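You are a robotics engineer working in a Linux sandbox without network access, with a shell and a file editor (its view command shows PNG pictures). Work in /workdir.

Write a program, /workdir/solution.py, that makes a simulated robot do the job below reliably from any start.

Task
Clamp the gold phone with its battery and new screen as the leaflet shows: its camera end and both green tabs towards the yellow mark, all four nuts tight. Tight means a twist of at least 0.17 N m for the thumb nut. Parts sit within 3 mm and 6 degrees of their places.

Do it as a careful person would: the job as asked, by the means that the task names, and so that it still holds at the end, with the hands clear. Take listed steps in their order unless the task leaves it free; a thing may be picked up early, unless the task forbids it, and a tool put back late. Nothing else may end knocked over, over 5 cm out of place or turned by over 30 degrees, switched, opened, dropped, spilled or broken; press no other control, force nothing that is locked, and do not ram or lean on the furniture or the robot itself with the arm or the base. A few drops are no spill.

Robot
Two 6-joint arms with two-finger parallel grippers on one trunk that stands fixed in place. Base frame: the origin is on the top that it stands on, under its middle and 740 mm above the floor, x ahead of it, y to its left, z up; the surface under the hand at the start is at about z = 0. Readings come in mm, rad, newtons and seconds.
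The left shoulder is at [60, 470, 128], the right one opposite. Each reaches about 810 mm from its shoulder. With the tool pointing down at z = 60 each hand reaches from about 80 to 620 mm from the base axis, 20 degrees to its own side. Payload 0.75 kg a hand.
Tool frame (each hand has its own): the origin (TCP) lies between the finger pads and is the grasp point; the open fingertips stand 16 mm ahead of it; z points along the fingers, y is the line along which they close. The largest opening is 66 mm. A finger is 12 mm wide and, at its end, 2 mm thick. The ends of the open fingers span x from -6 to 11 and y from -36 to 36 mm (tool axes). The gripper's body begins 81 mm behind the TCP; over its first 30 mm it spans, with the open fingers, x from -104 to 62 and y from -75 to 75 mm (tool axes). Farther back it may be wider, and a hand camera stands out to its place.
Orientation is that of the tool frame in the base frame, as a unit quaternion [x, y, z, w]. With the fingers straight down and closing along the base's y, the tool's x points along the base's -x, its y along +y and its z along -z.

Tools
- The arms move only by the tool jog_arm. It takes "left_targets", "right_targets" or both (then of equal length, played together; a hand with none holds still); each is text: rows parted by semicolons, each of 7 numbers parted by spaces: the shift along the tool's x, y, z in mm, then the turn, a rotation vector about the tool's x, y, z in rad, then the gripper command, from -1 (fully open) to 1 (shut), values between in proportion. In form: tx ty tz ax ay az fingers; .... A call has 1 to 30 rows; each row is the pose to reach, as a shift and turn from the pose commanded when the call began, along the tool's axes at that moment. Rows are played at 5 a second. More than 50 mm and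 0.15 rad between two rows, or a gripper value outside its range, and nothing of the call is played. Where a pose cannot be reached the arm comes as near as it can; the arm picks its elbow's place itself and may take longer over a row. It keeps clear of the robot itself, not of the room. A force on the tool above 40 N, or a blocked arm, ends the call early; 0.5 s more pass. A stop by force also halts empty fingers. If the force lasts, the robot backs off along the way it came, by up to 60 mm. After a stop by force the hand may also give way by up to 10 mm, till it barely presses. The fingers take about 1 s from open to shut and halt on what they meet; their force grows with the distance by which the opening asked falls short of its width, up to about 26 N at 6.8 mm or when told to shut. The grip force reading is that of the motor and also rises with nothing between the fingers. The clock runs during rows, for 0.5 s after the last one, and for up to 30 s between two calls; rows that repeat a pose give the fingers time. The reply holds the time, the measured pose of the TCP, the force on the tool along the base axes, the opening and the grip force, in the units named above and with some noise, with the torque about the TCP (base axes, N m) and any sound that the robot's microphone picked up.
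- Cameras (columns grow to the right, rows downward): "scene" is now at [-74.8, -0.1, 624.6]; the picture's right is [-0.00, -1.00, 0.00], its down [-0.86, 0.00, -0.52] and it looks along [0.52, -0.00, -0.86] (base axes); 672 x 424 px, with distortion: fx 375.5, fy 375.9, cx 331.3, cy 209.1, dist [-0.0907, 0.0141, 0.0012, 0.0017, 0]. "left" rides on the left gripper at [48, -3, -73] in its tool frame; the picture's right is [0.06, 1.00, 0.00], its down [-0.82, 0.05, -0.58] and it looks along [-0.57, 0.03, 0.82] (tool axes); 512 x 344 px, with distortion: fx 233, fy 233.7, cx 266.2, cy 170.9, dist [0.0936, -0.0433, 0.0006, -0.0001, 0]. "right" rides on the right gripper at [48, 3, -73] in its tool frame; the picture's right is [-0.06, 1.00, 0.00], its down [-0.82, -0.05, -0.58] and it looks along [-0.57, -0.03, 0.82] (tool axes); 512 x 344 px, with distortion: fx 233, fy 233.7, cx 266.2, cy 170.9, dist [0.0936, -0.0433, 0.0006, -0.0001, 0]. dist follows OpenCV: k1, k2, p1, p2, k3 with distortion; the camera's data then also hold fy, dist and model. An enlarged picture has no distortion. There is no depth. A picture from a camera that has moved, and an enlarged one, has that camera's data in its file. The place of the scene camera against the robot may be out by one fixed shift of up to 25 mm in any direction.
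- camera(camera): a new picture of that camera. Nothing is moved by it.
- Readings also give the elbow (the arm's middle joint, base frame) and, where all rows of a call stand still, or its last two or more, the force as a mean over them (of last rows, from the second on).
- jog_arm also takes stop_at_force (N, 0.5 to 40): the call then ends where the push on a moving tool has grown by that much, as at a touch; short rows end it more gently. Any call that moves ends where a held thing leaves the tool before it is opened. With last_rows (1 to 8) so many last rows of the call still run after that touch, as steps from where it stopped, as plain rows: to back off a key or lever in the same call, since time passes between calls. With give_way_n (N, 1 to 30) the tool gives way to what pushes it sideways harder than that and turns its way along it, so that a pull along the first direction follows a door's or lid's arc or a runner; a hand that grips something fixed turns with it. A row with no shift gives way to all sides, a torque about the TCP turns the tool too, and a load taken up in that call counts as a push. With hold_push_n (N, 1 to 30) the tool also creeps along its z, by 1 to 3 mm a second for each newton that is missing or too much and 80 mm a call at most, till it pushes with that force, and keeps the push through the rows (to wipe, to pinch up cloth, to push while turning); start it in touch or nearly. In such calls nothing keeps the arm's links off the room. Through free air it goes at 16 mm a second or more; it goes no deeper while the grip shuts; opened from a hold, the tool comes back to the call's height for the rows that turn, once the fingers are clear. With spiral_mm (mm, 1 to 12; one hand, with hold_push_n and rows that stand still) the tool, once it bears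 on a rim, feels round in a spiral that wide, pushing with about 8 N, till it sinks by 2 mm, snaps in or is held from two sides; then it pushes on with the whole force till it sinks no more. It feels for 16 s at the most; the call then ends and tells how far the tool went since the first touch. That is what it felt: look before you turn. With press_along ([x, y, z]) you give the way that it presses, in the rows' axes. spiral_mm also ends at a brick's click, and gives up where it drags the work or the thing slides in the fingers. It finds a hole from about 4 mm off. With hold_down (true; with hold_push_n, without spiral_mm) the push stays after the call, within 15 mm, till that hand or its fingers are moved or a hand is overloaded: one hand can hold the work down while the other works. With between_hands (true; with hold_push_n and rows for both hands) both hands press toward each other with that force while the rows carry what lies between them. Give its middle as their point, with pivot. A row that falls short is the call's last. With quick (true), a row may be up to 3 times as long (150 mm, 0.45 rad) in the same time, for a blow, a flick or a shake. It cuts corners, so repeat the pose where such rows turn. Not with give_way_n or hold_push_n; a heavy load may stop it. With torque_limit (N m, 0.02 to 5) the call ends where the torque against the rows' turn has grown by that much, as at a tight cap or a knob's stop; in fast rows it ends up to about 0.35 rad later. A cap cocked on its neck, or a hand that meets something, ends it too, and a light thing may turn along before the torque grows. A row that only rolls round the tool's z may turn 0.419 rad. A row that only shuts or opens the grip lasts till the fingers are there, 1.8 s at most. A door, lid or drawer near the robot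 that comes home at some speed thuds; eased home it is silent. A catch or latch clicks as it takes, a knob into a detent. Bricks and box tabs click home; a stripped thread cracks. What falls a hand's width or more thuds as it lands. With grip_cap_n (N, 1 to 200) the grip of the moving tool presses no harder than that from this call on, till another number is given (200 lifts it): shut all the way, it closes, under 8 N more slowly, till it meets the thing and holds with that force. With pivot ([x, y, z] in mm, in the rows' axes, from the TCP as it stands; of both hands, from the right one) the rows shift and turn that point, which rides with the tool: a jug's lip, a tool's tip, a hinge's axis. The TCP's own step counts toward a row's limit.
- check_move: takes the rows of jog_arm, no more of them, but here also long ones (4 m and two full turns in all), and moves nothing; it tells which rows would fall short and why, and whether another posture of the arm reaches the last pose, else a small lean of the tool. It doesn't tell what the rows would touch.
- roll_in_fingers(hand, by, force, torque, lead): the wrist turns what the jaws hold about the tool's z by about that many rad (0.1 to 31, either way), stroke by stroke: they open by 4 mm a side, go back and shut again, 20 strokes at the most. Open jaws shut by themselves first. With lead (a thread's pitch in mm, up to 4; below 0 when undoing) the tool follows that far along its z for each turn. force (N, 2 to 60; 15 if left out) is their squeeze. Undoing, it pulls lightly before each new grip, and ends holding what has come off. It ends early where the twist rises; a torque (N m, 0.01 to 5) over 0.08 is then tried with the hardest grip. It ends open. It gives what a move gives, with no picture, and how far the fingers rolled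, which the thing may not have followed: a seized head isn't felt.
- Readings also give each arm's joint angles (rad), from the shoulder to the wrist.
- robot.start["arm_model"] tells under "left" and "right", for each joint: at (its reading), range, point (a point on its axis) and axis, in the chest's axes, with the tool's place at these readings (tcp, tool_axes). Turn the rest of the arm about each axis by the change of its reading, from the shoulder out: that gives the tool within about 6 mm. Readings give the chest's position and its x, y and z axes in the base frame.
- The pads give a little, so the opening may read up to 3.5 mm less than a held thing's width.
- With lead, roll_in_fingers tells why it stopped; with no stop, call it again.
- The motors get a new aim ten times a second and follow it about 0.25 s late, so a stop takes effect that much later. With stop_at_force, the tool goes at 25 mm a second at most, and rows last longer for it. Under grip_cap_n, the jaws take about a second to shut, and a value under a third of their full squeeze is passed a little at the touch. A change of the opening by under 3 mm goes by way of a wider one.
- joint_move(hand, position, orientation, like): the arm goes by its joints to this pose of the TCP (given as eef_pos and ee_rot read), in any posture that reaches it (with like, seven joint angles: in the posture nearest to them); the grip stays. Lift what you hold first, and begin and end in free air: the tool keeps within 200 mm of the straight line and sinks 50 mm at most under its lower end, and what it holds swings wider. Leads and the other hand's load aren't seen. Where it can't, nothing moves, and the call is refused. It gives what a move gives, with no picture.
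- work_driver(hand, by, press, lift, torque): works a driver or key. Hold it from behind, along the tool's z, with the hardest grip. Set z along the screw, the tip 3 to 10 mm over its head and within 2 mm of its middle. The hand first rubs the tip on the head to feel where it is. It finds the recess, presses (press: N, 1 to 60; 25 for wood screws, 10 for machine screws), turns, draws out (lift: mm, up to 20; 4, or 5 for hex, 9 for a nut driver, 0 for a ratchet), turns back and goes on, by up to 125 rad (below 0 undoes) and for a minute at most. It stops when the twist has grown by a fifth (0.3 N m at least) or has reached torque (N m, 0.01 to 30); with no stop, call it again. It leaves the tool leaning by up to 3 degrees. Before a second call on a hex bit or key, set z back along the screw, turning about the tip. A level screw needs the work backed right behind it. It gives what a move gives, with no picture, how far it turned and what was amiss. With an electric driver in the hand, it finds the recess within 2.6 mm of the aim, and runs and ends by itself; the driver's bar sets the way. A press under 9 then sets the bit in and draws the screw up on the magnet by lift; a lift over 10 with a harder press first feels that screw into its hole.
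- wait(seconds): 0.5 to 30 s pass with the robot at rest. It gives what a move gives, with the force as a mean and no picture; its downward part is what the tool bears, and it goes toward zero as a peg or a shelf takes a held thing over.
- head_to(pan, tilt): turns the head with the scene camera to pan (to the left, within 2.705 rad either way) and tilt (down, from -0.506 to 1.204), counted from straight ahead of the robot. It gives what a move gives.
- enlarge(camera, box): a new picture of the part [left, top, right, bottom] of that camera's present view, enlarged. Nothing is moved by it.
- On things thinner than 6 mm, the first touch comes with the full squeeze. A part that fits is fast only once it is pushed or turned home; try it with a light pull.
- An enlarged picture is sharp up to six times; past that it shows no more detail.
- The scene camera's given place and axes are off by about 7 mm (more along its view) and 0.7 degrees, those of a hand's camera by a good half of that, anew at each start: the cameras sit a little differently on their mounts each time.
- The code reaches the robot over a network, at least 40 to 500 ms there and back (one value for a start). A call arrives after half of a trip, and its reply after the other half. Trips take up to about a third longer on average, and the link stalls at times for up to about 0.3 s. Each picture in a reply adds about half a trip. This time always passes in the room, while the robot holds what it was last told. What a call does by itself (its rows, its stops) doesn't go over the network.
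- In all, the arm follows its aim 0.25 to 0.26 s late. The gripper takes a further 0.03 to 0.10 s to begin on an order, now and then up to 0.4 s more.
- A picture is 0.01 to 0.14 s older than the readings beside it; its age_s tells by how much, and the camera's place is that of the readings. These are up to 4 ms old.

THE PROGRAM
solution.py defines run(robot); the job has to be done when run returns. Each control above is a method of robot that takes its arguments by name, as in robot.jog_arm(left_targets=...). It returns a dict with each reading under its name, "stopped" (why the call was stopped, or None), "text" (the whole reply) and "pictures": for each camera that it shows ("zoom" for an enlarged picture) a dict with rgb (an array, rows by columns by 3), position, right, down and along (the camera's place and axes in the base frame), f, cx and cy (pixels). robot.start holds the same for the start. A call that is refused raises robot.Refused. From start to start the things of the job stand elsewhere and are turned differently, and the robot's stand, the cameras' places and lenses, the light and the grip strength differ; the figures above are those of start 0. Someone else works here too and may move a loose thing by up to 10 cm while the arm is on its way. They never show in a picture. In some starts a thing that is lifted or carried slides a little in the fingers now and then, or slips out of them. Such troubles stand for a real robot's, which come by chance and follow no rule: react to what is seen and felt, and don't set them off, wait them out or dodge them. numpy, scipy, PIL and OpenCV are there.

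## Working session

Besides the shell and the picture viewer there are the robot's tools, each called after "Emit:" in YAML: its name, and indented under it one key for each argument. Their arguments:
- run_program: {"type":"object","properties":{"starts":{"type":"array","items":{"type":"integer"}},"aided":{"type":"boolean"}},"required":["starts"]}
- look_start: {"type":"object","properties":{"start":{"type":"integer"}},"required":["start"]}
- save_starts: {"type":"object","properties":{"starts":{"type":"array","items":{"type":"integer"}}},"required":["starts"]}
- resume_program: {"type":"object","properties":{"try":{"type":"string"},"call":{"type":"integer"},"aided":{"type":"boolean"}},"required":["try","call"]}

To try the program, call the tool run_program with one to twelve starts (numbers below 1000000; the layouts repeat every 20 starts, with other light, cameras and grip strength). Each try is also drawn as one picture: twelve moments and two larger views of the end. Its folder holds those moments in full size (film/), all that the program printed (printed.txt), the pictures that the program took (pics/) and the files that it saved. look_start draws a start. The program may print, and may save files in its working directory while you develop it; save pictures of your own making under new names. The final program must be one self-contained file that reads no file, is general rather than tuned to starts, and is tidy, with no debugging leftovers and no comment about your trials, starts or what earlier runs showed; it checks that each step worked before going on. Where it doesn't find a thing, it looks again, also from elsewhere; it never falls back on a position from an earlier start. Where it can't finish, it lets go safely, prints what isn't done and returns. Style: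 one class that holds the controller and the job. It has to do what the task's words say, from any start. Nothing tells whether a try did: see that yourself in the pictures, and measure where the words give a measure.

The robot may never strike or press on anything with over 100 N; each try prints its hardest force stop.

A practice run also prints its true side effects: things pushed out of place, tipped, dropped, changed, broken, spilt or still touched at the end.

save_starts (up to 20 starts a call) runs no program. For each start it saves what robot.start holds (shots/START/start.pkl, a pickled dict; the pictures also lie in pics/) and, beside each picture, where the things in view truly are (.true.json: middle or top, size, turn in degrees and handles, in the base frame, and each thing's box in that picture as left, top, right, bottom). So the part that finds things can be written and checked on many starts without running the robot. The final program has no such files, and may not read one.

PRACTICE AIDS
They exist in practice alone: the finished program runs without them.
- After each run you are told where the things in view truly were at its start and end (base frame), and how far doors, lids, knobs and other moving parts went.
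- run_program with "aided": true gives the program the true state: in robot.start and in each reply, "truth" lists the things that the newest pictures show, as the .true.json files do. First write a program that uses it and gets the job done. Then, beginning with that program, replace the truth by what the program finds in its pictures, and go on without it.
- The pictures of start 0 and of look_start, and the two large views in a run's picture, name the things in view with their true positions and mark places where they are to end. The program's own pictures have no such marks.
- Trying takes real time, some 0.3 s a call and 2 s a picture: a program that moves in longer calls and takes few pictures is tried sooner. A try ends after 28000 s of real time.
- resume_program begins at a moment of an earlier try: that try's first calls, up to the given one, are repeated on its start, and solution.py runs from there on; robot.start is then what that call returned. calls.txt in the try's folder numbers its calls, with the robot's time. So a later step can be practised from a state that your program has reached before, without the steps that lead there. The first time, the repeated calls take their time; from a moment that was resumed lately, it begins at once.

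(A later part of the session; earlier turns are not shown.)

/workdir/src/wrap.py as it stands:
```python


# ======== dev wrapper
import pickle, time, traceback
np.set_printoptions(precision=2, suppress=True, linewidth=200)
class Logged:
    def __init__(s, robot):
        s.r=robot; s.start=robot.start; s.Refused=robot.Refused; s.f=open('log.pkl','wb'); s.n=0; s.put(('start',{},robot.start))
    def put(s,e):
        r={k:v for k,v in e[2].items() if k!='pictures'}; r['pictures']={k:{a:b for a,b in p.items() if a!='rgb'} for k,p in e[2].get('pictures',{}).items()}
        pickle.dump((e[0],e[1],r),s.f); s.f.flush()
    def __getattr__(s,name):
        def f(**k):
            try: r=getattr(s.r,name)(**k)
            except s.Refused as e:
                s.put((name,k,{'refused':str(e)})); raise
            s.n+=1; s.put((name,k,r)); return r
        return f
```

View /workdir/tmp/a.png

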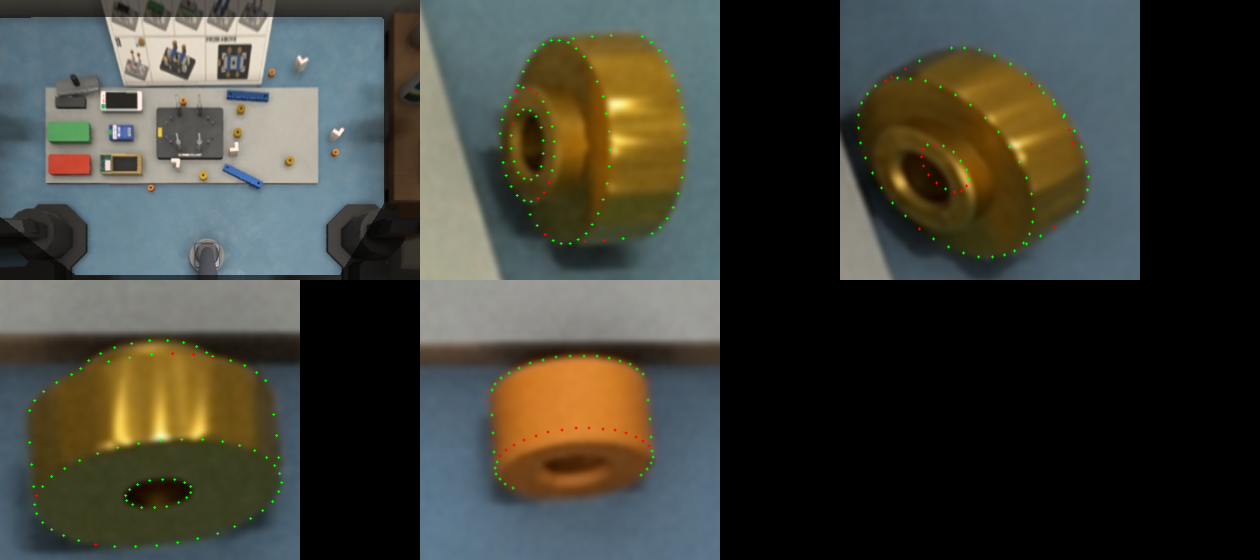

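```bash
cd /workdir && ls -la . src tmp | head -100 && cat build.sh && cat src/a_core.py src/b_shapes.py
```

```text
.:
total 104
drwxr-xr-x  8 agent agent  4096 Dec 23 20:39 .
drwxr-xr-x 22 root  root   4096 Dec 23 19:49 ..
-rwxr-xr-x  1 agent agent   235 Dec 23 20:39 build.sh
-rw-r--r--  1 agent agent  3521 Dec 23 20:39 dev.py
-rw-r--r--  1 agent agent  3501 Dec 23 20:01 exp_head.py
-rw-r--r--  1 agent agent   688 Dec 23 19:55 mont.py
drwxr-xr-x  2 agent agent  4096 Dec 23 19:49 pics
drwxr-xr-x 27 agent agent  4096 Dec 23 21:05 runs
drwxr-xr-x 22 agent agent  4096 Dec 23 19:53 shots
-rw-r--r--  1 agent agent 41198 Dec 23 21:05 solution.py
drwxr-xr-x  2 agent agent  4096 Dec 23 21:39 src
drwxr-xr-x  3 agent agent  4096 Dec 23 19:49 start0
drwxr-xr-x  2 agent agent  4096 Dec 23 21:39 tmp
-rw-r--r--  1 agent agent  6859 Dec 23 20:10 vis0.py

src:
total 88
drwxr-xr-x 2 agent agent  4096 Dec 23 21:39 .
drwxr-xr-x 8 agent agent  4096 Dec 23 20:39 ..
-rw-r--r-- 1 agent agent  5414 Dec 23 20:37 a_core.py
-rw-r--r-- 1 agent agent  7847 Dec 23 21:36 b_shapes.py
-rw-r--r-- 1 agent agent  7395 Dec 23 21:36 c_parts.py
-rw-r--r-- 1 agent agent 12522 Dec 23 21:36 d_pictures.py
-rw-r--r-- 1 agent agent 16248 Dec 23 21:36 e_control.py
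-rw-r--r-- 1 agent agent  1263 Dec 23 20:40 exp1.py
-rw-r--r-- 1 agent agent  1143 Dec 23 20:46 exp2.py
-rw-r--r-- 1 agent agent   861 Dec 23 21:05 exp3.py
-rw-r--r-- 1 agent agent  5585 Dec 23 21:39 f_survey.py
-rw-r--r-- 1 agent agent   768 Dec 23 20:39 wrap.py

tmp:
total 13900
drwxr-xr-x 2 agent agent    4096 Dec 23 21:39 .
drwxr-xr-x 8 agent agent    4096 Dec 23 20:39 ..
-rw-r--r-- 1 agent agent  375299 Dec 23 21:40 a.png
-rw-r--r-- 1 agent agent 1606571 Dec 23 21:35 b.png
-rw-r--r-- 1 agent agent     288 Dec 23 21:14 c1.py
-rw-r--r-- 1 agent agent    1185 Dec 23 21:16 c2.py
-rw-r--r-- 1 agent agent    1515 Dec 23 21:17 c3.py
-rw-r--r-- 1 agent agent    1596 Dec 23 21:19 c4.py
-rw-r--r-- 1 agent agent     683 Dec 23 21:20 c5.py
-rw-r--r-- 1 agent agent    1050 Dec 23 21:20 c6.py
-rw-r--r-- 1 agent agent    2758 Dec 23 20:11 cal.py
-rw-r--r-- 1 agent agent    2691 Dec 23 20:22 cal2.py
-rw-r--r-- 1 agent agent    2120 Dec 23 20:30 cal3.py
-rw-r--r-- 1 agent agent    1181 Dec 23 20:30 cal4.py
-rw-r--r-- 1 agent agent    1729 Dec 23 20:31 cal5.py
-rw-r--r-- 1 agent agent    2655 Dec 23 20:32 cal6.py
-rw-r--r-- 1 agent agent    1944 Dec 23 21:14 fake.py
-rw-r--r-- 1 agent agent   55011 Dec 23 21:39 final.py
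-rw-r--r-- 1 agent agent    1141 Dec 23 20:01 g.py
-rw-r--r-- 1 agent agent    9478 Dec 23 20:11 geo.pkl
-rw-r--r-- 1 agent agent    1713 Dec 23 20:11 geo.py
-rw-r--r-- 1 agent agent     938 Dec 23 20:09 h.py
-rw-r--r-- 1 agent agent    1644 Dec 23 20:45 j1.py
-rw-r--r-- 1 agent agent     304 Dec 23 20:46 j2.py
-rw-r--r-- 1 agent agent    1105 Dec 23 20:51 j3.py
-rw-r--r-- 1 agent agent     369 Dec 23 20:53 j4.py
-rw-r--r-- 1 agent agent     490 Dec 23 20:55 j5.py
-rw-r--r-- 1 agent agent     925 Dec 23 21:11 j6.py
-rw-r--r-- 1 agent agent     930 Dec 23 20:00 k.py
-rw-r--r-- 1 agent agent 1628620 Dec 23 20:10 left.png
-rw-r--r-- 1 agent agent    2031 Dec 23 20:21 m.py
-rw-r--r-- 1 agent agent 2418578 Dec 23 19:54 m0.png
-rw-r--r-- 1 agent agent 2394018 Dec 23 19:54 m12.png
-rw-r--r-- 1 agent agent  766042 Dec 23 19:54 m18.png
-rw-r--r-- 1 agent agent     347 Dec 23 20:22 m2.py
-rw-r--r-- 1 agent agent 2355134 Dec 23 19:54 m6.png
-rw-r--r-- 1 agent agent     843 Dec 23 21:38 o1.txt
-rw-r--r-- 1 agent agent     595 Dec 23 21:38 o2.txt
-rw-r--r-- 1 agent agent   25690 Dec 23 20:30 obs.pkl
-rw-r--r-- 1 agent agent    3369 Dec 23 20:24 parts.py
-rw-r--r-- 1 agent agent  361863 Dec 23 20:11 pnp.pkl
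-rw-r--r-- 1 agent agent    1201 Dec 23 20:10 pnp.py
-rw-r--r-- 1 agent agent 1464623 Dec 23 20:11 right.png
-rw-r--r-- 1 agent agent  367992 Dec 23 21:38 s0.png
-rw-r--r-- 1 agent agent    1853 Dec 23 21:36 s1.py
-rw-r--r-- 1 agent agent     929 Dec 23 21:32 s2.py
-rw-r--r-- 1 agent agent    1896 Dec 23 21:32 s3.py
-rw-r--r-- 1 agent agent    2068 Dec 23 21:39 s4.py
-rw-r--r-- 1 agent agent  218583 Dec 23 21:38 s5.png
-rw-r--r-- 1 agent agent     395 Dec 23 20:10 t.py
-rw-r--r-- 1 agent agent    1224 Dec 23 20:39 t1.py
-rw-r--r-- 1 agent agent     407 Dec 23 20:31 x5.pkl
#!/bin/bash
cd /workdir; cat src/[a-h]_*.py > tmp/final.py
if [ $# = 0 ]; then cp tmp/final.py solution.py; else cat tmp/final.py src/wrap.py "$@" > solution.py; fi
python3 -c "compile(open('solution.py').read(),'solution.py','exec')"
"""Assemble the screen clamp round the gold phone, step by step as its leaflet shows.

Lengths are in mm and angles in rad. Poses are 4x4 matrices in the work frame: its origin is on
the table under the middle of the clamp, y points to the yellow mark and z up. Things are located
by fitting their edges to pictures; the same fits on the clamp calibrate the arms.
"""
from functools import lru_cache, partial
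from itertools import product
from types import SimpleNamespace as Record

import cv2
import numpy as np
from scipy.optimize import least_squares
from scipy.spatial import ConvexHull
from scipy.spatial.transform import Rotation

# ---------------------------------------------------------------- poses

DEG = np.pi / 180
UP = np.array([0.0, 0.0, 1.0])


def rot_x(a):
    c, s = np.cos(a), np.sin(a)
    return np.array([[1, 0, 0], [0, c, -s], [0, s, c]])


def rot_y(a):
    c, s = np.cos(a), np.sin(a)
    return np.array([[c, 0, s], [0, 1, 0], [-s, 0, c]])


def rot_z(a):
    c, s = np.cos(a), np.sin(a)
    return np.array([[c, -s, 0], [s, c, 0], [0, 0, 1]])


def rot(vector):
    return Rotation.from_rotvec(vector).as_matrix()


def rotvec(matrix):
    return Rotation.from_matrix(matrix).as_rotvec()


def pose(place=(0, 0, 0), turn=np.eye(3)):
    result = np.eye(4)
    result[:3, :3], result[:3, 3] = turn, place
    return result


def inverse(T):
    return pose(-T[:3, :3].T @ T[:3, 3], T[:3, :3].T)


def apply(T, points):
    return np.asarray(points, float) @ T[:3, :3].T + T[:3, 3]


def twist(x):
    return pose(x[:3], rot(x[3:]))


def untwist(T):
    return np.r_[T[:3, 3], rotvec(T[:3, :3])]


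def deviation(T, other, axes=np.eye(3)):
    """The shift and turn from one pose to the other, along and about these axes."""
    return np.r_[(other[:3, 3] - T[:3, 3]) @ axes, rotvec(other[:3, :3] @ T[:3, :3].T) @ axes]


def displaced(T, change, axes=np.eye(3)):
    return pose(T[:3, 3] + axes @ change[:3], rot(axes @ change[3:]) @ T[:3, :3])


def raised(T, height):
    return pose((0, 0, height)) @ T


def backed(T, distance):
    return T @ pose((0, 0, -distance))


def unit(vector):
    return vector / (np.linalg.norm(vector, axis=-1, keepdims=True) + 1e-12)


def angle_between(a, b):
    return np.arccos(np.clip(unit(a) @ unit(b), -1, 1))


def swing(a, b):
    """The smallest rotation that takes direction a to direction b."""
    return rot(unit(np.cross(a, b)) * angle_between(a, b))


def pointing_down(yaw=0.0, lean=0.0):
    """A tool orientation, leaning about the line along which the fingers close."""
    return rot_z(yaw) @ rot_y(lean + np.pi)


def turns(count):
    return [rot_z(2 * np.pi * k / count) for k in range(count)]


# ---------------------------------------------------------------- the arms

HANDS = ("left", "right")
SIDE = {"left": -1, "right": 1}
SHOULDER = {"left": np.array([60.0, 470.0, 128.0]), "right": np.array([60.0, -470.0, 128.0])}
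UPPER_ARM, FOREARM, HAND_LENGTH = np.array([59.55, 0.0, 300.0]), 300.0, 199.8
ELBOW_STRAIGHT = np.arctan2(UPPER_ARM[0], UPPER_ARM[2])
JOINT_LOW = np.array([-2.9, -1.7, ELBOW_STRAIGHT + 0.13, -2.0, 0.25, -2.9])
JOINT_HIGH = np.array([2.9, 1.15, 2.95, 2.0, 2.12, 2.9])
TIP, MAX_GAP = 16.0, 66.0
CAMERA_MOUNT = {"left": pose((47.7, -2.9, -73.0), rot((-0.4905, -0.4615, 1.4596))),
                "right": pose((47.7, 2.8, -73.8), rot((-0.4692, -0.4980, 1.5743)))}


def forward(hand, q):
    """The tool's pose in the base frame at these joint angles."""
    s = SIDE[hand]
    upper = rot_z(s * q[0]) @ rot_y(q[1])
    fore = upper @ rot_y(q[2])
    tool = fore @ rot_z(s * q[3]) @ rot_y(q[4]) @ rot_z(s * q[5])
    return pose(SHOULDER[hand] + upper @ UPPER_ARM + fore[:, 2] * FOREARM + tool[:, 2] * HAND_LENGTH, tool)


def solve_joints(hand, T):
    """Joint angles with the elbow up for a tool pose in the base frame; None if out of reach."""
    s = SIDE[hand]
    wrist = T[:3, 3] - T[:3, 2] * HAND_LENGTH - SHOULDER[hand]
    upper = np.linalg.norm(UPPER_ARM)
    cosine = (wrist @ wrist - upper ** 2 - FOREARM ** 2) / (2 * upper * FOREARM)
    if abs(cosine) > 1:
        return None
    bend, heading = np.arccos(cosine), np.arctan2(wrist[1], wrist[0])
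    shoulder = (np.arctan2(np.hypot(*wrist[:2]), wrist[2]) - ELBOW_STRAIGHT
                - np.arctan2(FOREARM * np.sin(bend), upper + FOREARM * cosine))
    elbow = bend + ELBOW_STRAIGHT
    M = (rot_z(heading) @ rot_y(shoulder + elbow)).T @ T[:3, :3]
    return np.array([s * heading, shoulder, elbow, s * np.arctan2(M[1, 2], M[0, 2]),
                     np.arccos(np.clip(M[2, 2], -1, 1)), s * np.arctan2(M[2, 1], -M[2, 0])])


def within_reach(hand, T, reach=598.0):
    """The pose, drawn level towards the shoulder as far as it takes to reach it."""
    wrist = T[:3, 3] - T[:3, 2] * HAND_LENGTH - SHOULDER[hand]
    excess = np.hypot(*wrist[:2]) - np.sqrt(max(reach ** 2 - wrist[2] ** 2, 0))
    return pose(-max(excess, 0) * unit(wrist * (1, 1, 0))) @ T


def sag_and_play(q):
    """How far each joint sags under the arm's weight, and how far it trails a command that moves."""
    pitch = q[1] + q[2]
    elbow = 3.67 * np.sin(pitch) + 0.8 * (np.sin(pitch) * np.cos(q[4]) + np.cos(pitch) * np.sin(q[4]) * np.cos(q[3]))
    shoulder = elbow + 6.78 * np.sin(q[1] + ELBOW_STRAIGHT)
    return (np.array([0, 2.55 * shoulder, 2.8 * elbow, 0, 0, 0]) * 1e-3,
            np.array([6, 3 + 1.3 * abs(shoulder), 9.5, 4, 3, 7]) * 1e-3)


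# ---------------------------------------------------------------- shapes
# An edge sample is a row: point, tangent, the normals of its two faces (the second one points
# out of the outline) and its polarity (1: brighter inside the outline, -1: darker, 0: either).
# A solid is convex: rows of face normal and offset, negative inside.

def rectangle(a, b, radius=0.0, centre=(0, 0)):
    steps = np.linspace(0, 1, 4) if radius else [0]
    return np.array([(sx * (a - radius) + radius * np.cos((k + t) * np.pi / 2),
                      sy * (b - radius) + radius * np.sin((k + t) * np.pi / 2))
                     for k, (sx, sy) in enumerate(((1, 1), (-1, 1), (-1, -1), (1, -1)))
                     for t in steps]) + centre


def circle(radius, centre=(0, 0), count=24):
    t = np.arange(count) * 2 * np.pi / count
    return radius / np.cos(np.pi / count) * np.c_[np.cos(t), np.sin(t)] + centre


def line(a, b, face, outward, step, polarity=0):
    a, b = np.array(a, float), np.array(b, float)
    count = max(1, round(np.linalg.norm(b - a) / step))
    return [[*(a + (b - a) * (i + 0.5) / count), *unit(b - a), *face, *outward, polarity]
            for i in range(count)]


def rim(outline, z, up, step=np.inf, polarity=0, flat=False):
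    """Edge samples round a level outline: a face's border or, if flat, a pattern on a face."""
    rows = []
    for a, b in zip(outline, np.roll(outline, -1, 0)):
        outward = unit(np.array([b[1] - a[1], a[0] - b[0], 0.0])) * (0.05 if flat else 1)
        rows += line((*a, z), (*b, z), (0, 0, up), outward, step, polarity)
    return rows


def uprights(outline, z0, z1, step):
    rows = []
    for before, corner, after in zip(np.roll(outline, 1, 0), outline, np.roll(outline, -1, 0)):
        faces = [unit(np.array([d[1], -d[0], 0.0])) for d in (corner - before, after - corner)]
        rows += line((*corner, z0), (*corner, z1), *faces, step)
    return rows


def prism(outline, z0, z1):
    return np.array([(*p, z) for p in outline for z in (z0, z1)])


def post(radius, z0, z1, centre=(0, 0)):
    return prism(circle(radius * 0.97, centre, 10), z0, z1)


def block(xs, ys, zs):
    return np.array(list(product(xs, ys, zs)), float)


def wire_frame(corners, step):
    """Points along the edges of a convex hull."""
    hull = ConvexHull(corners)
    points = [corners]
    for i, k in product(range(len(hull.simplices)), range(3)):
        other = hull.neighbors[i, k]
        if other > i and hull.equations[i, :3] @ hull.equations[other, :3] < 0.999:
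            a, b = corners[np.delete(hull.simplices[i], k)]
            points.append(np.linspace(a, b, int(np.linalg.norm(b - a) / step) + 2)[1:-1])
    return np.vstack(points)


def make_shape(lumps, edges=(), tubes=(), spots=(), step=6, **more):
    """lumps: the corners of its convex pieces; tubes: its round walls; spots: marks that tell its
    sides apart, each a point, a plain point on the same face, the face's way up and a colour."""
    points = np.vstack([wire_frame(lump, step) for lump in lumps])
    return Record(solids=[np.unique(ConvexHull(lump).equations.round(5), axis=0) for lump in lumps],
                  points=points, middle=(points.min(0) + points.max(0)) / 2,
                  edges=np.array(edges).reshape(-1, 13), tubes=tubes, spots=spots, **more)


def body(shape, T=np.eye(4)):
    """A shape's room when it stands at this pose."""
    points = apply(T, shape.points)
    normals = [solid[:, :3] @ T[:3, :3].T for solid in shape.solids]
    return Record(points=points, low=points.min(0), high=points.max(0),
                  solids=[np.c_[n, solid[:, 3] - n @ T[:3, 3]] for n, solid in zip(normals, shape.solids)])


def clearance(moving, others, enough):
    """The least distance between one body and the others, as far as it is less than enough."""
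    least = enough
    for other in others:
        if (moving.low < other.high + least).all() and (other.low < moving.high + least).all():
            for a, b in ((moving, other), (other, moving)):
                near = a.points[((a.points > b.low - enough) & (a.points < b.high + enough)).all(1)]
                for solid in b.solids if len(near) else ():
                    least = min(least, (near @ solid[:, :3].T + solid[:, 3]).max(1).min())
    return least


def passage(points, ways, solid, grow=0.0):
    """Where the lines from the points along the ways enter and leave a solid, in lengths of the way."""
    rate = ways @ solid[:, :3].T + 1e-9
    t = (grow - points @ solid[:, :3].T - solid[:, 3]) / rate
    return np.where(rate < 0, t, -np.inf).max(1), np.where(rate > 0, t, np.inf).min(1)


def height_above(points, bodies):
    """How far the points can sink together before one of them meets the table or a body."""
    least = points[:, 2].min()
    for other in bodies:
        if (points.min(0) < other.high)[:2].all() and (other.low < points.max(0))[:2].all():
            for solid in other.solids:
                enter, leave = passage(points, -UP, solid, -0.5)
                least = min(least, enter[enter < leave].min(initial=np.inf) - 0.5)
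    return least


def finger_corner(gap, side, front, outer, height):
    return np.array([8.2 + 0.22 * height if front else -2 - 0.36 * height,
                     side * (gap / 2 + (1.75 + 0.38 * height if outer else 0.2 + 0.1 * height)), TIP - height])


@lru_cache(None)
def fingers(gap):
    lumps, edges = [], []
    for side in (1, -1):
        corner = partial(finger_corner, gap, side)
        lumps.append(np.array([corner(*which) for which in product((0, 1), (0, 1), (0, 77))]))
        lumps.append(block((-32, 36), side * (gap / 2 + np.array([4, 38])), (-81, -50)))
        edges += line(corner(1, 1, 1), corner(1, 1, 22), (1, 0, 0), (0, side, 0.38), 1, -1)
        edges += line(corner(0, 0, 1), corner(0, 0, 22), (0, -side, 0), (-1, 0, 0.36), 1, -1)
        edges += line(corner(0, 0, 0), corner(1, 0, 0), (0, -side, 0), UP, 1, -1)
    return make_shape(lumps, edges, step=4)


PALM = make_shape([block((-110, 68), (-81, 81), (-111, -75)), block((-123, 68), (-81, 81), (-230, -105)),
                   block((30, 80), (-28, 28), (-110, -58))], step=20)

DARK, GREEN, YELLOW = (-0.58, -0.58, -0.58), (-0.7, 1.0, -0.3), (0.5, 0.5, -1.0)
TABLE_BLUE = (-0.27, 0.21, -0.19)
QUARTERS = ((-1, -1), (1, -1), (1, 1), (-1, 1))
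PLATE_TOP, PIN_TOP, COLLAR_TOP, STUD_TOP = 18.0, 30.3, 51.0, 81.1
STUDS = [(52.0 * u, 30.0 * v) for u, v in QUARTERS]


def clamp_shape():
    outline = rectangle(75, 100, 8)
    lumps, tubes = [prism(outline, 8, PLATE_TOP - 0.4)], []
    edges = rim(outline, 17.1, 1, 4, -1) + rim(outline, 7.6, -1, 4, -1)
    edges += rim(rectangle(14.3, 6.3, 0, (0, 89.1)), 18.2, 1, 2, 1, True)
    for stud, (u, v) in zip(STUDS, QUARTERS):
        lumps += [post(7, PLATE_TOP, COLLAR_TOP, stud), post(3, COLLAR_TOP, STUD_TOP - 0.5, stud)]
        tubes += [(*stud, 7, PLATE_TOP, COLLAR_TOP), (*stud, 3, COLLAR_TOP, STUD_TOP - 1)]
        edges += rim(circle(7, stud, 14), COLLAR_TOP, 1) + rim(circle(2, stud, 8), STUD_TOP, 1)
        for pin in ((35 * u, 54.4 * v), (21.4 * u, 67.9 * v)):
            lumps.append(post(2.4, PLATE_TOP, PIN_TOP - 0.5, pin))
            edges += rim(circle(1.6, pin, 8), PIN_TOP, 1, polarity=1)
    return make_shape(lumps, edges, tubes, [((0, 89, 18.2), (0, -89, 18.2), 1, YELLOW)])


CLAMP = clamp_shape()
BOARD = make_shape([prism(rectangle(144.6, 413.5), 0, 8)], rim(rectangle(144.6, 413.5), 8, 1, 10, 1), step=10)
LEAFLET_SHEET = rectangle(210.4, 150.5, 0, (0, 150.5))
LEAFLET = make_shape([prism(LEAFLET_SHEET, -6, 0)], rim(LEAFLET_SHEET, 0, 1, 8), step=15)
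TRUNK = [make_shape([post(62, 0, 20), np.vstack([post(45, 20, 60), post(25, 330, 340, (-50, 0))])], step=20)] + [
    make_shape([post(115, 0, 25, SHOULDER[hand][:2]), post(85, 25, 190, SHOULDER[hand][:2])], step=20)
    for hand in HANDS]
```

```bash
cd /workdir && cat src/c_parts.py src/d_pictures.py
```

```text
# ---------------------------------------------------------------- the parts
# A part's frame has its origin under its middle, with z up as it sits in the clamp.

HALF_TURN, FLIP = rot_z(np.pi), rot_y(np.pi)
EITHER_WAY = [np.eye(3), HALF_TURN, FLIP, FLIP @ HALF_TURN]
PAD = np.array([3.0, 0.0, TIP])
BAY = -12.0


def grips(width, middle, extent, tips, leans=(0, 15, 30, 45), turn=np.eye(3), cost=0.0):
    """Ways to take a part across its y axis (after the turn). The pads meet a face with this middle and
    extent; tips: how far above the face's lower edge the fingertips end, the best first."""
    result = []
    for lean, side, (rank, tip) in product({*leans, *(-lean for lean in leans)}, (0, np.pi), enumerate(tips)):
        tool = rot_y(lean * DEG) @ pointing_down(side)
        place = middle + tool[:, 2] * (abs(tool[:, 2]) @ extent - tip)
        result.append(Record(pose=pose(turn=turn) @ pose(place, tool) @ pose(-PAD), width=width,
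                             cost=cost + 0.5 * rank + (lean / 30) ** 2))
    return result


def make_kind(lumps, edges, tubes=(), spots=(), spins=(np.eye(3),), stances=(np.eye(3),), twin=HALF_TURN,
              patch=None, **more):
    """spins: the turns that leave it the same; twin: one that nearly does; stances: the ways it can stand;
    colour: that of a patch of this half size, as colour_features gives it; force: how hard to grip it."""
    shape = make_shape(lumps, edges, tubes, spots, stances=stances, **more)
    shape.twin, *shape.spins = (pose(shape.middle, turn) @ pose(-shape.middle) for turn in (twin, *spins))
    shape.radius = np.linalg.norm(shape.points - shape.middle, axis=1).max()
    shape.patch, shape.round = np.array(patch or np.ptp(shape.points, axis=0)[:2] / 2), len(spins) > 4
    return shape


def corner_stop():
    def outline(leg):
        return np.array([(0, 0), (25, 0), (25, leg), (leg, leg), (leg, 25), (0, 25)]) - 12.5

    holes = ((6.8, -6.8), (-6.8, 6.8))
    edges = rim(outline(9.05), 28, 1, 1.5) + rim(outline(11), 0, -1, 1.5) + uprights(outline(11), 0, 24.2, 1.5)
    edges += line((12.5, -1.5, 24.2), (-1.5, -1.5, 24.2), (0, 1, 0), (0, 0.85, 0.5), 1.5)
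    edges += line((-1.5, 12.5, 24.2), (-1.5, -1.5, 24.2), (1, 0, 0), (0.85, 0, 0.5), 1.5)
    edges += [row for hole in holes for row in rim(circle(2.7, hole, 10), 0, -1, polarity=-1, flat=True)]
    leg = np.vstack([block((-12.5, 12.5), (-12.5, -1.5), (0, 24.2)), block((-12.5, 12.5), (-12.5, -3.5), [28])])
    leans = (0, 15, 30, 45, 60, 120, 135, 150, 180)
    return make_kind([leg, leg[:, [1, 0, 2]]], edges, spots=[((*hole, 0), (-7, -7, 0), -1, DARK) for hole in holes],
                     stances=[np.eye(3), rot_x(90 * DEG), rot_y(-90 * DEG), FLIP], colour=(0, 0, 0.35), force=20,
                     twin=rot(unit(np.array([1, 1, 0])) * np.pi),
                     grips=grips(25, (-7, 0, 14), (5.5, 0, 14), (7, 11, 14), leans)
                     + grips(25, (-7, 0, 14), (5.5, 0, 14), (7, 11, 14), leans, rot_z(90 * DEG)))


def slab(half, height, corner, tips, details=(), lumps=(), **more):
    outline = rectangle(*half, corner)
    edges = rim(outline, height - 0.3, 1, 3) + rim(outline, 0.3, -1, 3) + list(details)
    more.setdefault("grips", [])
    more["grips"] += grips(2 * half[0], (0, 0, height / 2), (0, 0, height / 2), tips, (0, 15), rot_z(90 * DEG))
    return make_kind([prism(outline, 0, height), *lumps], edges, **more)


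def pattern(outline, z, polarity=0):
    return rim(outline, z, 1, 3, polarity, True)


def cross_bar():
    holes = [row for y in (52, -52) for z, up in ((10, 1), (0, -1))
             for row in rim(circle(3.7, (0, y), 12), z, up, flat=True)]
    aside = [grip for x in (-18, 18) for grip in grips(20, (x, 0, 5), (0, 0, 5), (2, 4), (0, 15, 30), rot_z(90 * DEG), 0.3)]
    return slab((10, 63), 10, 0, (2, 4), holes, spins=EITHER_WAY,
                stances=[np.eye(3), rot_y(90 * DEG)], grips=aside, colour=(-0.46, 0.52, -0.65), force=20)


def pressure_plate():
    knob = rim(circle(9), 27.5, 1) + pattern(circle(9), 8, -1)
    by_knob = [grip for turn in turns(12)[:6] for grip in grips(18, (0, 0, 18), (0, 0, 10), (3,), (0, 15), turn)]
    return slab((29, 62), 8, 5.5, (), knob, [post(9, 8, 27.5)], tubes=[(0, 0, 9, 8, 27.5)],
                spins=[np.eye(3), HALF_TURN], grips=by_knob, colour=(0, 0, -1.2), patch=(10, 10), force=200)


def ring():
    edges = rim(circle(9, count=36), 9.7, 1) + rim(circle(9, count=36), 0.3, -1)
    edges += rim(circle(3.5, count=16), 10, 1, flat=True) + rim(circle(3.5, count=16), 0, -1, flat=True)
    return make_kind([post(9, 0, 10)], edges, [(0, 0, 9, 0, 10)], spins=turns(24) + [turn @ FLIP for turn in turns(24)],
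                     stances=[np.eye(3), rot_x(90 * DEG)], colour=(0.47, -0.75, -0.3), force=8,
                     grips=grips(18, (0, 0, 5), (0, 0, 5), (1.5, 3.5)))


def thumb_nut():
    edges = rim(circle(12, count=36), 13.7, 1) + rim(circle(12, count=36), 4, -1) + rim(circle(6.7), 0, -1)
    edges += rim(circle(3.3, count=16), 14, 1, flat=True) + rim(circle(3.3, count=16), 0, -1, flat=True)
    return make_kind([post(12, 4, 14), post(6.7, 0, 4)], edges, [(0, 0, 12, 4, 14)], spins=turns(24),
                     stances=[np.eye(3), rot_x(90 * DEG), FLIP], colour=(0.22, -0.85, -0.5), force=20, twin=FLIP,
                     grips=grips(24, (0, 0, 9), (0, 0, 5), (0, 3), (0, 15, 30, 45, 60, 120, 135, 150, 180)))


KINDS = {
    "corner stop": corner_stop(),
    "silicone mat": slab((29, 62), 5, 5, (1, 2), spins=EITHER_WAY, colour=(0.92, -0.2, -0.47), force=8),
    "gold phone": slab((29, 62), 8, 4, (1.5, 3), pattern(rectangle(23.6, 37.6, 0, (0, BAY)), 8)
                       + pattern(rectangle(26, 15.4, 0, (0, 43.5)), 8, -1), colour=(0.17, -0.35, -0.2), force=20,
                       spots=[((x, y, 8), (x, -55, 8), 1, GREEN) for x in (-23.5, 23.5) for y in (31, 44)]),
    "battery": slab((22, 36), 5, 2, (2.5,), colour=(-0.28, 0.55, -0.55), force=12,
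                    spots=[((0, 31.5, 5), (0, -33, 5), 1, GREEN)]),
    "new screen": slab((29, 62), 3, 6, (-1.5, -0.5, 0.7), pattern(rectangle(24.8, 47.2, 0, (0, -1.2)), 3, -1),
                       colour=(0, 0, 0.4), force=12, spots=[((-17.5, 53.5, 3), (17.5, -54, 3), 1, GREEN)]),
    "foam pad": slab((29, 62), 8, 5, (1.5, 3), spins=EITHER_WAY, colour=(-0.6, -0.42, -0.29), force=6),
    "pressure plate": pressure_plate(),
    "cross bar": cross_bar(),
    "buffer ring": ring(),
    "thumb nut": thumb_nut(),
}


def make_steps():
    """The leaflet's steps: a part, its seat on the clamp and how far above that it must fit in."""
    steps = [("corner stop", pose((28.2 * u, 61.2 * v, PLATE_TOP), turn), PIN_TOP)
             for (u, v), turn in zip(QUARTERS, turns(4))]
    steps += [("silicone mat", pose((0, 0, 18)), 46), ("gold phone", pose((0, 0, 23)), 46),
              ("battery", pose((0, BAY, 26)), 31), ("new screen", pose((0, 0, 31)), 46),
              ("foam pad", pose((0, 0, 34)), 46), ("pressure plate", pose((0, 0, 42)), 46)]
    steps += [("cross bar", pose((0, y, COLLAR_TOP), rot_z(90 * DEG)), STUD_TOP) for y in (-30, 30)]
    steps += [("buffer ring", pose((*stud, 61)), STUD_TOP) for stud in STUDS]
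    steps += [("thumb nut", pose((*STUDS[k], 71)), STUD_TOP) for k in (0, 2, 1, 3)]
    return [Record(kind=kind, seat=seat, entry=top - seat[2, 3]) for kind, seat, top in steps]


STEPS = make_steps()

# ---------------------------------------------------------------- pictures

def make_view(picture, camera, blockers=()):
    """A picture with the pose of its camera and the bodies that may hide things in it."""
    smooth = cv2.GaussianBlur(picture["rgb"].astype(np.float32), (0, 0), 0.7)
    return Record(rgb=smooth, image=np.sqrt(smooth + 8), camera=camera, blockers=list(blockers), slopes={},
                  size=np.array(smooth.shape[1::-1]), centre=np.array([picture["cx"], picture["cy"]]),
                  focal=np.array([picture["f"], picture.get("fy", picture["f"])]),
                  distortion=np.array(picture.get("dist", np.zeros(5)), float))


def stated_pose(picture):
    axes = np.array([picture["right"], picture["down"], picture["along"]], float).T
    return pose(picture["position"], rot(rotvec(axes)))


def project(view, points):
    """Pixels of points in the work frame; what lies behind the camera goes far outside."""
    local = apply(inverse(view.camera), points)
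    depth = np.maximum(local[..., 2], 1.0)
    x, y = local[..., 0] / depth, local[..., 1] / depth
    k1, k2, p1, p2 = view.distortion[:4]
    r2 = np.minimum(x * x + y * y, 2.2)
    gain = 1 + k1 * r2 + k2 * r2 * r2
    pixels = np.stack([x * gain + 2 * p1 * x * y + p2 * (r2 + 2 * x * x),
                       y * gain + p1 * (r2 + 2 * y * y) + 2 * p2 * x * y], -1) * view.focal + view.centre
    return np.where(local[..., 2:] > 10, pixels, -1e4)


def ray_hit(view, pixel, height):
    """Where the ray of a pixel meets a level plane (lens distortion left out)."""
    ray = view.camera[:3, :3] @ np.r_[(pixel - view.centre) / view.focal, 1]
    return view.camera[:3, 3] + ray * (height - view.camera[2, 3]) / ray[2]


def magnification(view, point):
    """Pixels to a millimetre at this point."""
    return view.focal[0] / max(apply(inverse(view.camera), point)[2], 20)


def inside(view, pixels, border=3):
    return ((pixels > border) & (pixels < view.size - 1 - border)).all(-1)


def sample(image, pixels):
    pixels = pixels.astype(np.float32)
    return cv2.remap(image, pixels[..., 0], pixels[..., 1], cv2.INTER_LINEAR, borderMode=cv2.BORDER_REPLICATE)


def hidden(points, eye, bodies, grow):
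    """Which points have one of the bodies, grown by so much, between them and the eye."""
    result = np.zeros(len(points), bool)
    middle = points.sum(0) / max(len(points), 1)
    way, spread = unit(eye - middle), np.linalg.norm(points - middle, axis=1).max(initial=0)
    for other in bodies:
        offset = (other.low + other.high) / 2 - middle
        apart = np.linalg.norm(offset - way * max(offset @ way, 0)) - np.linalg.norm(other.high - other.low) / 2
        for solid in other.solids if apart < spread + 1 else ():
            enter, leave = passage(points, eye - points, solid, grow)
            result |= np.maximum(enter, 0) < np.minimum(leave, 1)
    return result


def in_sight(view, shape, T, points):
    """Which of these points of a shape the view shows."""
    eye, placed = view.camera[:3, 3], apply(T, points)
    own = Record(solids=shape.solids, low=shape.points.min(0), high=shape.points.max(0))
    return (inside(view, project(view, placed)) & ~hidden(points, apply(inverse(T), eye), [own], -0.5)
            & ~hidden(placed, eye, view.blockers, 0.7))


def visible_edges(view, shape, T):
    """The shape's edge samples that the view shows, with its round walls' outlines added."""
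    eye = apply(inverse(T), view.camera[:3, 3])
    edges = shape.edges
    toward = unit(eye - edges[:, :3])
    facing = np.maximum((toward * edges[:, 6:9]).sum(1), (toward * edges[:, 9:12]).sum(1))
    edges = [edges[facing > 0.1]]
    for x, y, radius, z0, z1 in shape.tubes:
        dx, dy = eye[:2] - (x, y)
        for side in (1, -1) if np.hypot(dx, dy) > 1.5 * radius else ():
            normal = rot_z(np.arctan2(dy, dx) + side * np.arccos(radius / np.hypot(dx, dy)))[:, 0]
            foot = radius * normal + (x, y, 0)
            edges.append(line(foot + UP * (z0 + 1), foot + UP * (z1 - 1), normal, normal, 2))
    edges = np.vstack(edges)
    return edges[in_sight(view, shape, T, edges[:, :3])]


def outline_normals(view, edges, T):
    pixels = project(view, apply(T, edges[:, :3]))
    along = unit(project(view, apply(T, edges[:, :3] + 0.3 * edges[:, 3:6])) - pixels)
    outward = project(view, apply(T, edges[:, :3] + 0.3 * edges[:, 9:12])) - pixels
    normals = np.c_[along[:, 1], -along[:, 0]]
    return pixels, normals * np.where((outward * normals).sum(1) < 0, -1, 1)[:, None]


def edge_strength(change, polarity):
    return np.where(polarity * change.sum(-1) > 0, 0, np.linalg.norm(change, axis=-1))


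def match_edges(view, edges, T, reach):
    """For each sample the nearest clear edge within reach pixels: its place, normal and weight."""
    pixels, normals = outline_normals(view, edges, T)
    steps = np.arange(-reach - 1.5, reach + 1.6, 0.5)
    across = pixels[:, None] + steps[None, :, None] * normals[:, None]
    along = (normals[:, ::-1] * (1, -1))[:, None]
    profile = np.mean([sample(view.image, across + k * along) for k in (-1.5, -0.5, 0.5, 1.5)], axis=0)
    strength, steps = edge_strength(profile[:, 2:] - profile[:, :-2], edges[:, 12:]), steps[1:-1]
    middle = strength[:, 1:-1]
    peaks = (middle >= strength[:, 2:]) & (middle > strength[:, :-2])
    merit = peaks * np.minimum(middle, 1.2) * np.exp(-0.75 * (steps[1:-1] / reach) ** 2)
    best, rows = merit.argmax(1) + 1, np.arange(len(edges))
    a, b, c = (strength[rows, best + k] for k in (-1, 0, 1))
    offset = steps[best] + np.clip(0.25 * (a - c) / np.minimum(a - 2 * b + c, -1e-6), -0.5, 0.5)
    weight = np.clip((b - 0.12) / 0.25, 0, 1) * (merit.max(1) > 0)
    return pixels + offset[:, None] * normals, normals, weight


def spot_evidence(view, shape, T):
    """From 1 if the shape's marks show where this pose has them to -1 if they don't; 0 if unseen."""
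    votes = []
    for mark, plain, up, colour in shape.spots:
        points = np.array([mark, plain], float)
        facing = up * unit(apply(inverse(T), view.camera[:3, 3]) - mark)[2] > 0.2
        if facing and in_sight(view, shape, T, points).all():
            patch = apply(T, points[:, None] + block((-1.2, 0, 1.2), (-1.2, 0, 1.2), [0]))
            marked, unmarked = (sample(view.image, project(view, patch)) @ colour).max(1)
            votes.append(np.clip(marked - unmarked - 1, -1, 1))
    return np.mean(votes or 0)


def fit_shape(views, shape, T, reaches, slack, prior=None, axes=np.eye(3)):
    """Refine a pose on the pictures' edges, sought within these reaches (pixels) in turn. slack:
    how far it may lie from the prior, along and about the axes. The score is the share of edges found."""
    prior = T if prior is None else prior
    stiffness = np.diag(1 / np.square(slack))
    for reach in reaches:
        seen = [(view, visible_edges(view, shape, T)) for view in views]
        seen = [(view, edges) for view, edges in seen if len(edges) >= 12]
        if not seen:
            return Record(pose=T, score=0.0, merit=0.0, count=0.0, information=stiffness)
        matches = [match_edges(view, edges, T, reach) for view, edges in seen]
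        targets, normals, weight = (np.concatenate(column) for column in zip(*matches))
        for _ in range(3):
            trials = [T] + [displaced(T, nudge * 1e-3, axes) for nudge in np.eye(6)]
            pixels = np.hstack([project(view, np.array([apply(trial, edges[:, :3]) for trial in trials]))
                                for view, edges in seen])
            miss = ((targets - pixels[0]) * normals).sum(1)
            jacobian = ((pixels[1:] - pixels[0]) * normals).sum(2).T / 1e-3
            trusted = 0.3 * jacobian.T * weight / (1 + (miss / (0.35 * reach)) ** 2) ** 2
            step = np.linalg.solve(trusted @ jacobian + stiffness,
                                   trusted @ miss + stiffness @ deviation(T, prior, axes))
            T = displaced(T, step, axes)
    found = weight * np.exp(-((miss - jacobian @ step) / (0.5 * reaches[-1])) ** 2)
    return Record(pose=T, score=found.mean(), count=found.sum(), information=trusted @ jacobian,
                  merit=found.mean() + 0.2 * spot_evidence(views[0], shape, T))


def search_shape(view, shape, poses, radius, blur, keep):
    """Slide each trial pose over the picture by up to radius pixels; return the best few."""
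    if blur not in view.slopes:
        soft = cv2.GaussianBlur(view.image, (0, 0), blur) * (blur / 8)
        view.slopes[blur] = [cv2.Sobel(soft, -1, *order) for order in ((1, 0), (0, 1))]
    grid = np.linspace(-radius, radius, 2 * int(radius / blur / 1.2) + 3)
    shifts = np.array([shift for shift in product(grid, grid) if np.hypot(*shift) <= radius * 1.1])
    results = []
    for T in poses:
        edges = visible_edges(view, shape, T)
        if len(edges) < 12:
            continue
        edges = edges[np.linspace(0, len(edges) - 1, min(len(edges), 110)).astype(int)]
        pixels, normals = outline_normals(view, edges, T)
        slid = pixels + shifts[:, None]
        change = sum(sample(slope, slid) * normals[:, [k]] for k, slope in enumerate(view.slopes[blur]))
        merit = (np.tanh(edge_strength(change, edges[:, 12]) / 0.9) * inside(view, slid)).mean(1)
        anchor = apply(T, edges[:, :3].mean(0))
        pixel = project(view, anchor)
        move = ray_hit(view, pixel + shifts[merit.argmax()], anchor[2]) - ray_hit(view, pixel, anchor[2])
        results.append((merit.max(), pose(move) @ T))
    return [T for _, T in sorted(results, key=lambda result: -result[0])[:keep]]


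def locate(view, shape, poses, radius, blur, slack, keep=4):
    """The best fit that a search from these trial poses leads to."""
    reaches = [reach for reach in (12, 8, 5, 3) if reach <= 3 * blur] + [2, 2]
    best = Record(pose=poses[0], score=0.0, merit=0.0, count=0.0)
    for T in search_shape(view, shape, poses, radius, blur, keep):
        best = max(best, fit_shape([view], shape, T, reaches, slack), key=lambda fit: fit.merit)
    while True:
        again = fit_shape([view], shape, best.pose, reaches[:1] + reaches, slack)
        if again.merit < best.merit + 0.02:
            return best
        best = again


def peaks(response, places, spacing, count):
    """The places of a map's highest values, with the values, at least spacing apart."""
    response, result = response.copy(), []
    for _ in range(count):
        best = np.unravel_index(response.argmax(), response.shape)
        result.append((places[best], response[best]))
        response[np.linalg.norm(places - places[best], axis=-1) < spacing] = -np.inf
    return result


def colour_features(rgb, grey):
    """Red against green, blue against green and brightness, as logarithms against this grey."""
    red, green, blue = np.moveaxis(np.log((rgb + 10) / (grey + 10)), -1, 0)
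    return np.stack([red - green, blue - green, (red + green + blue) / 3], -1)


def likeness(features, colour):
    """From 0 to 1: how much more the pixels look like this colour than like the board, table or clamp."""
    own, *others = (np.square((features - c) / (0.14, 0.16, 0.22)).sum(-1)
                    for c in (colour, (0, 0, 0), TABLE_BLUE, (0, 0.07, -0.56)))
    return (np.exp(-own / 10) * (1 + np.tanh((np.min(others, axis=0) - own) / 2)) / 2).astype(np.float32)


def silhouettes(view, bodies):
    mask = np.zeros(view.rgb.shape[:2], np.uint8)
    for other in bodies:
        pixels = project(view, other.points)
        pixels = pixels[pixels[:, 0] > -1e4]
        if len(pixels):
            cv2.fillConvexPoly(mask, cv2.convexHull(pixels.round().astype(np.int32)), 1)
    return mask


def best_patch(seen, half, cell):
    """The cell and heading at which a rectangle of this half size takes in most of a map, and its border least."""
    span = np.arange(-(max(half) + 24) // cell, (max(half) + 24) // cell + 1) * cell
    options = []
    for heading in np.arange(0, np.pi, 10 * DEG) if max(half) > 30 else [0]:
        offset = abs(level_grid(span, span, 0) @ rot_z(heading))[..., :2]
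        outside, weight = (offset - half).max(-1), 1 - 0.1 * np.square(offset / half).sum(-1)
        response = cv2.filter2D(seen, -1, np.float32(weight * (outside < 2) - 0.5 * ((outside > 4) & (outside < 13))))
        options.append((response.max(), np.unravel_index(response.argmax(), seen.shape), heading))
    return max(options)[1:]


def level_grid(xs, ys, z):
    return np.stack(np.meshgrid(xs, ys, [z]), -1)[:, :, 0].astype(float)
```

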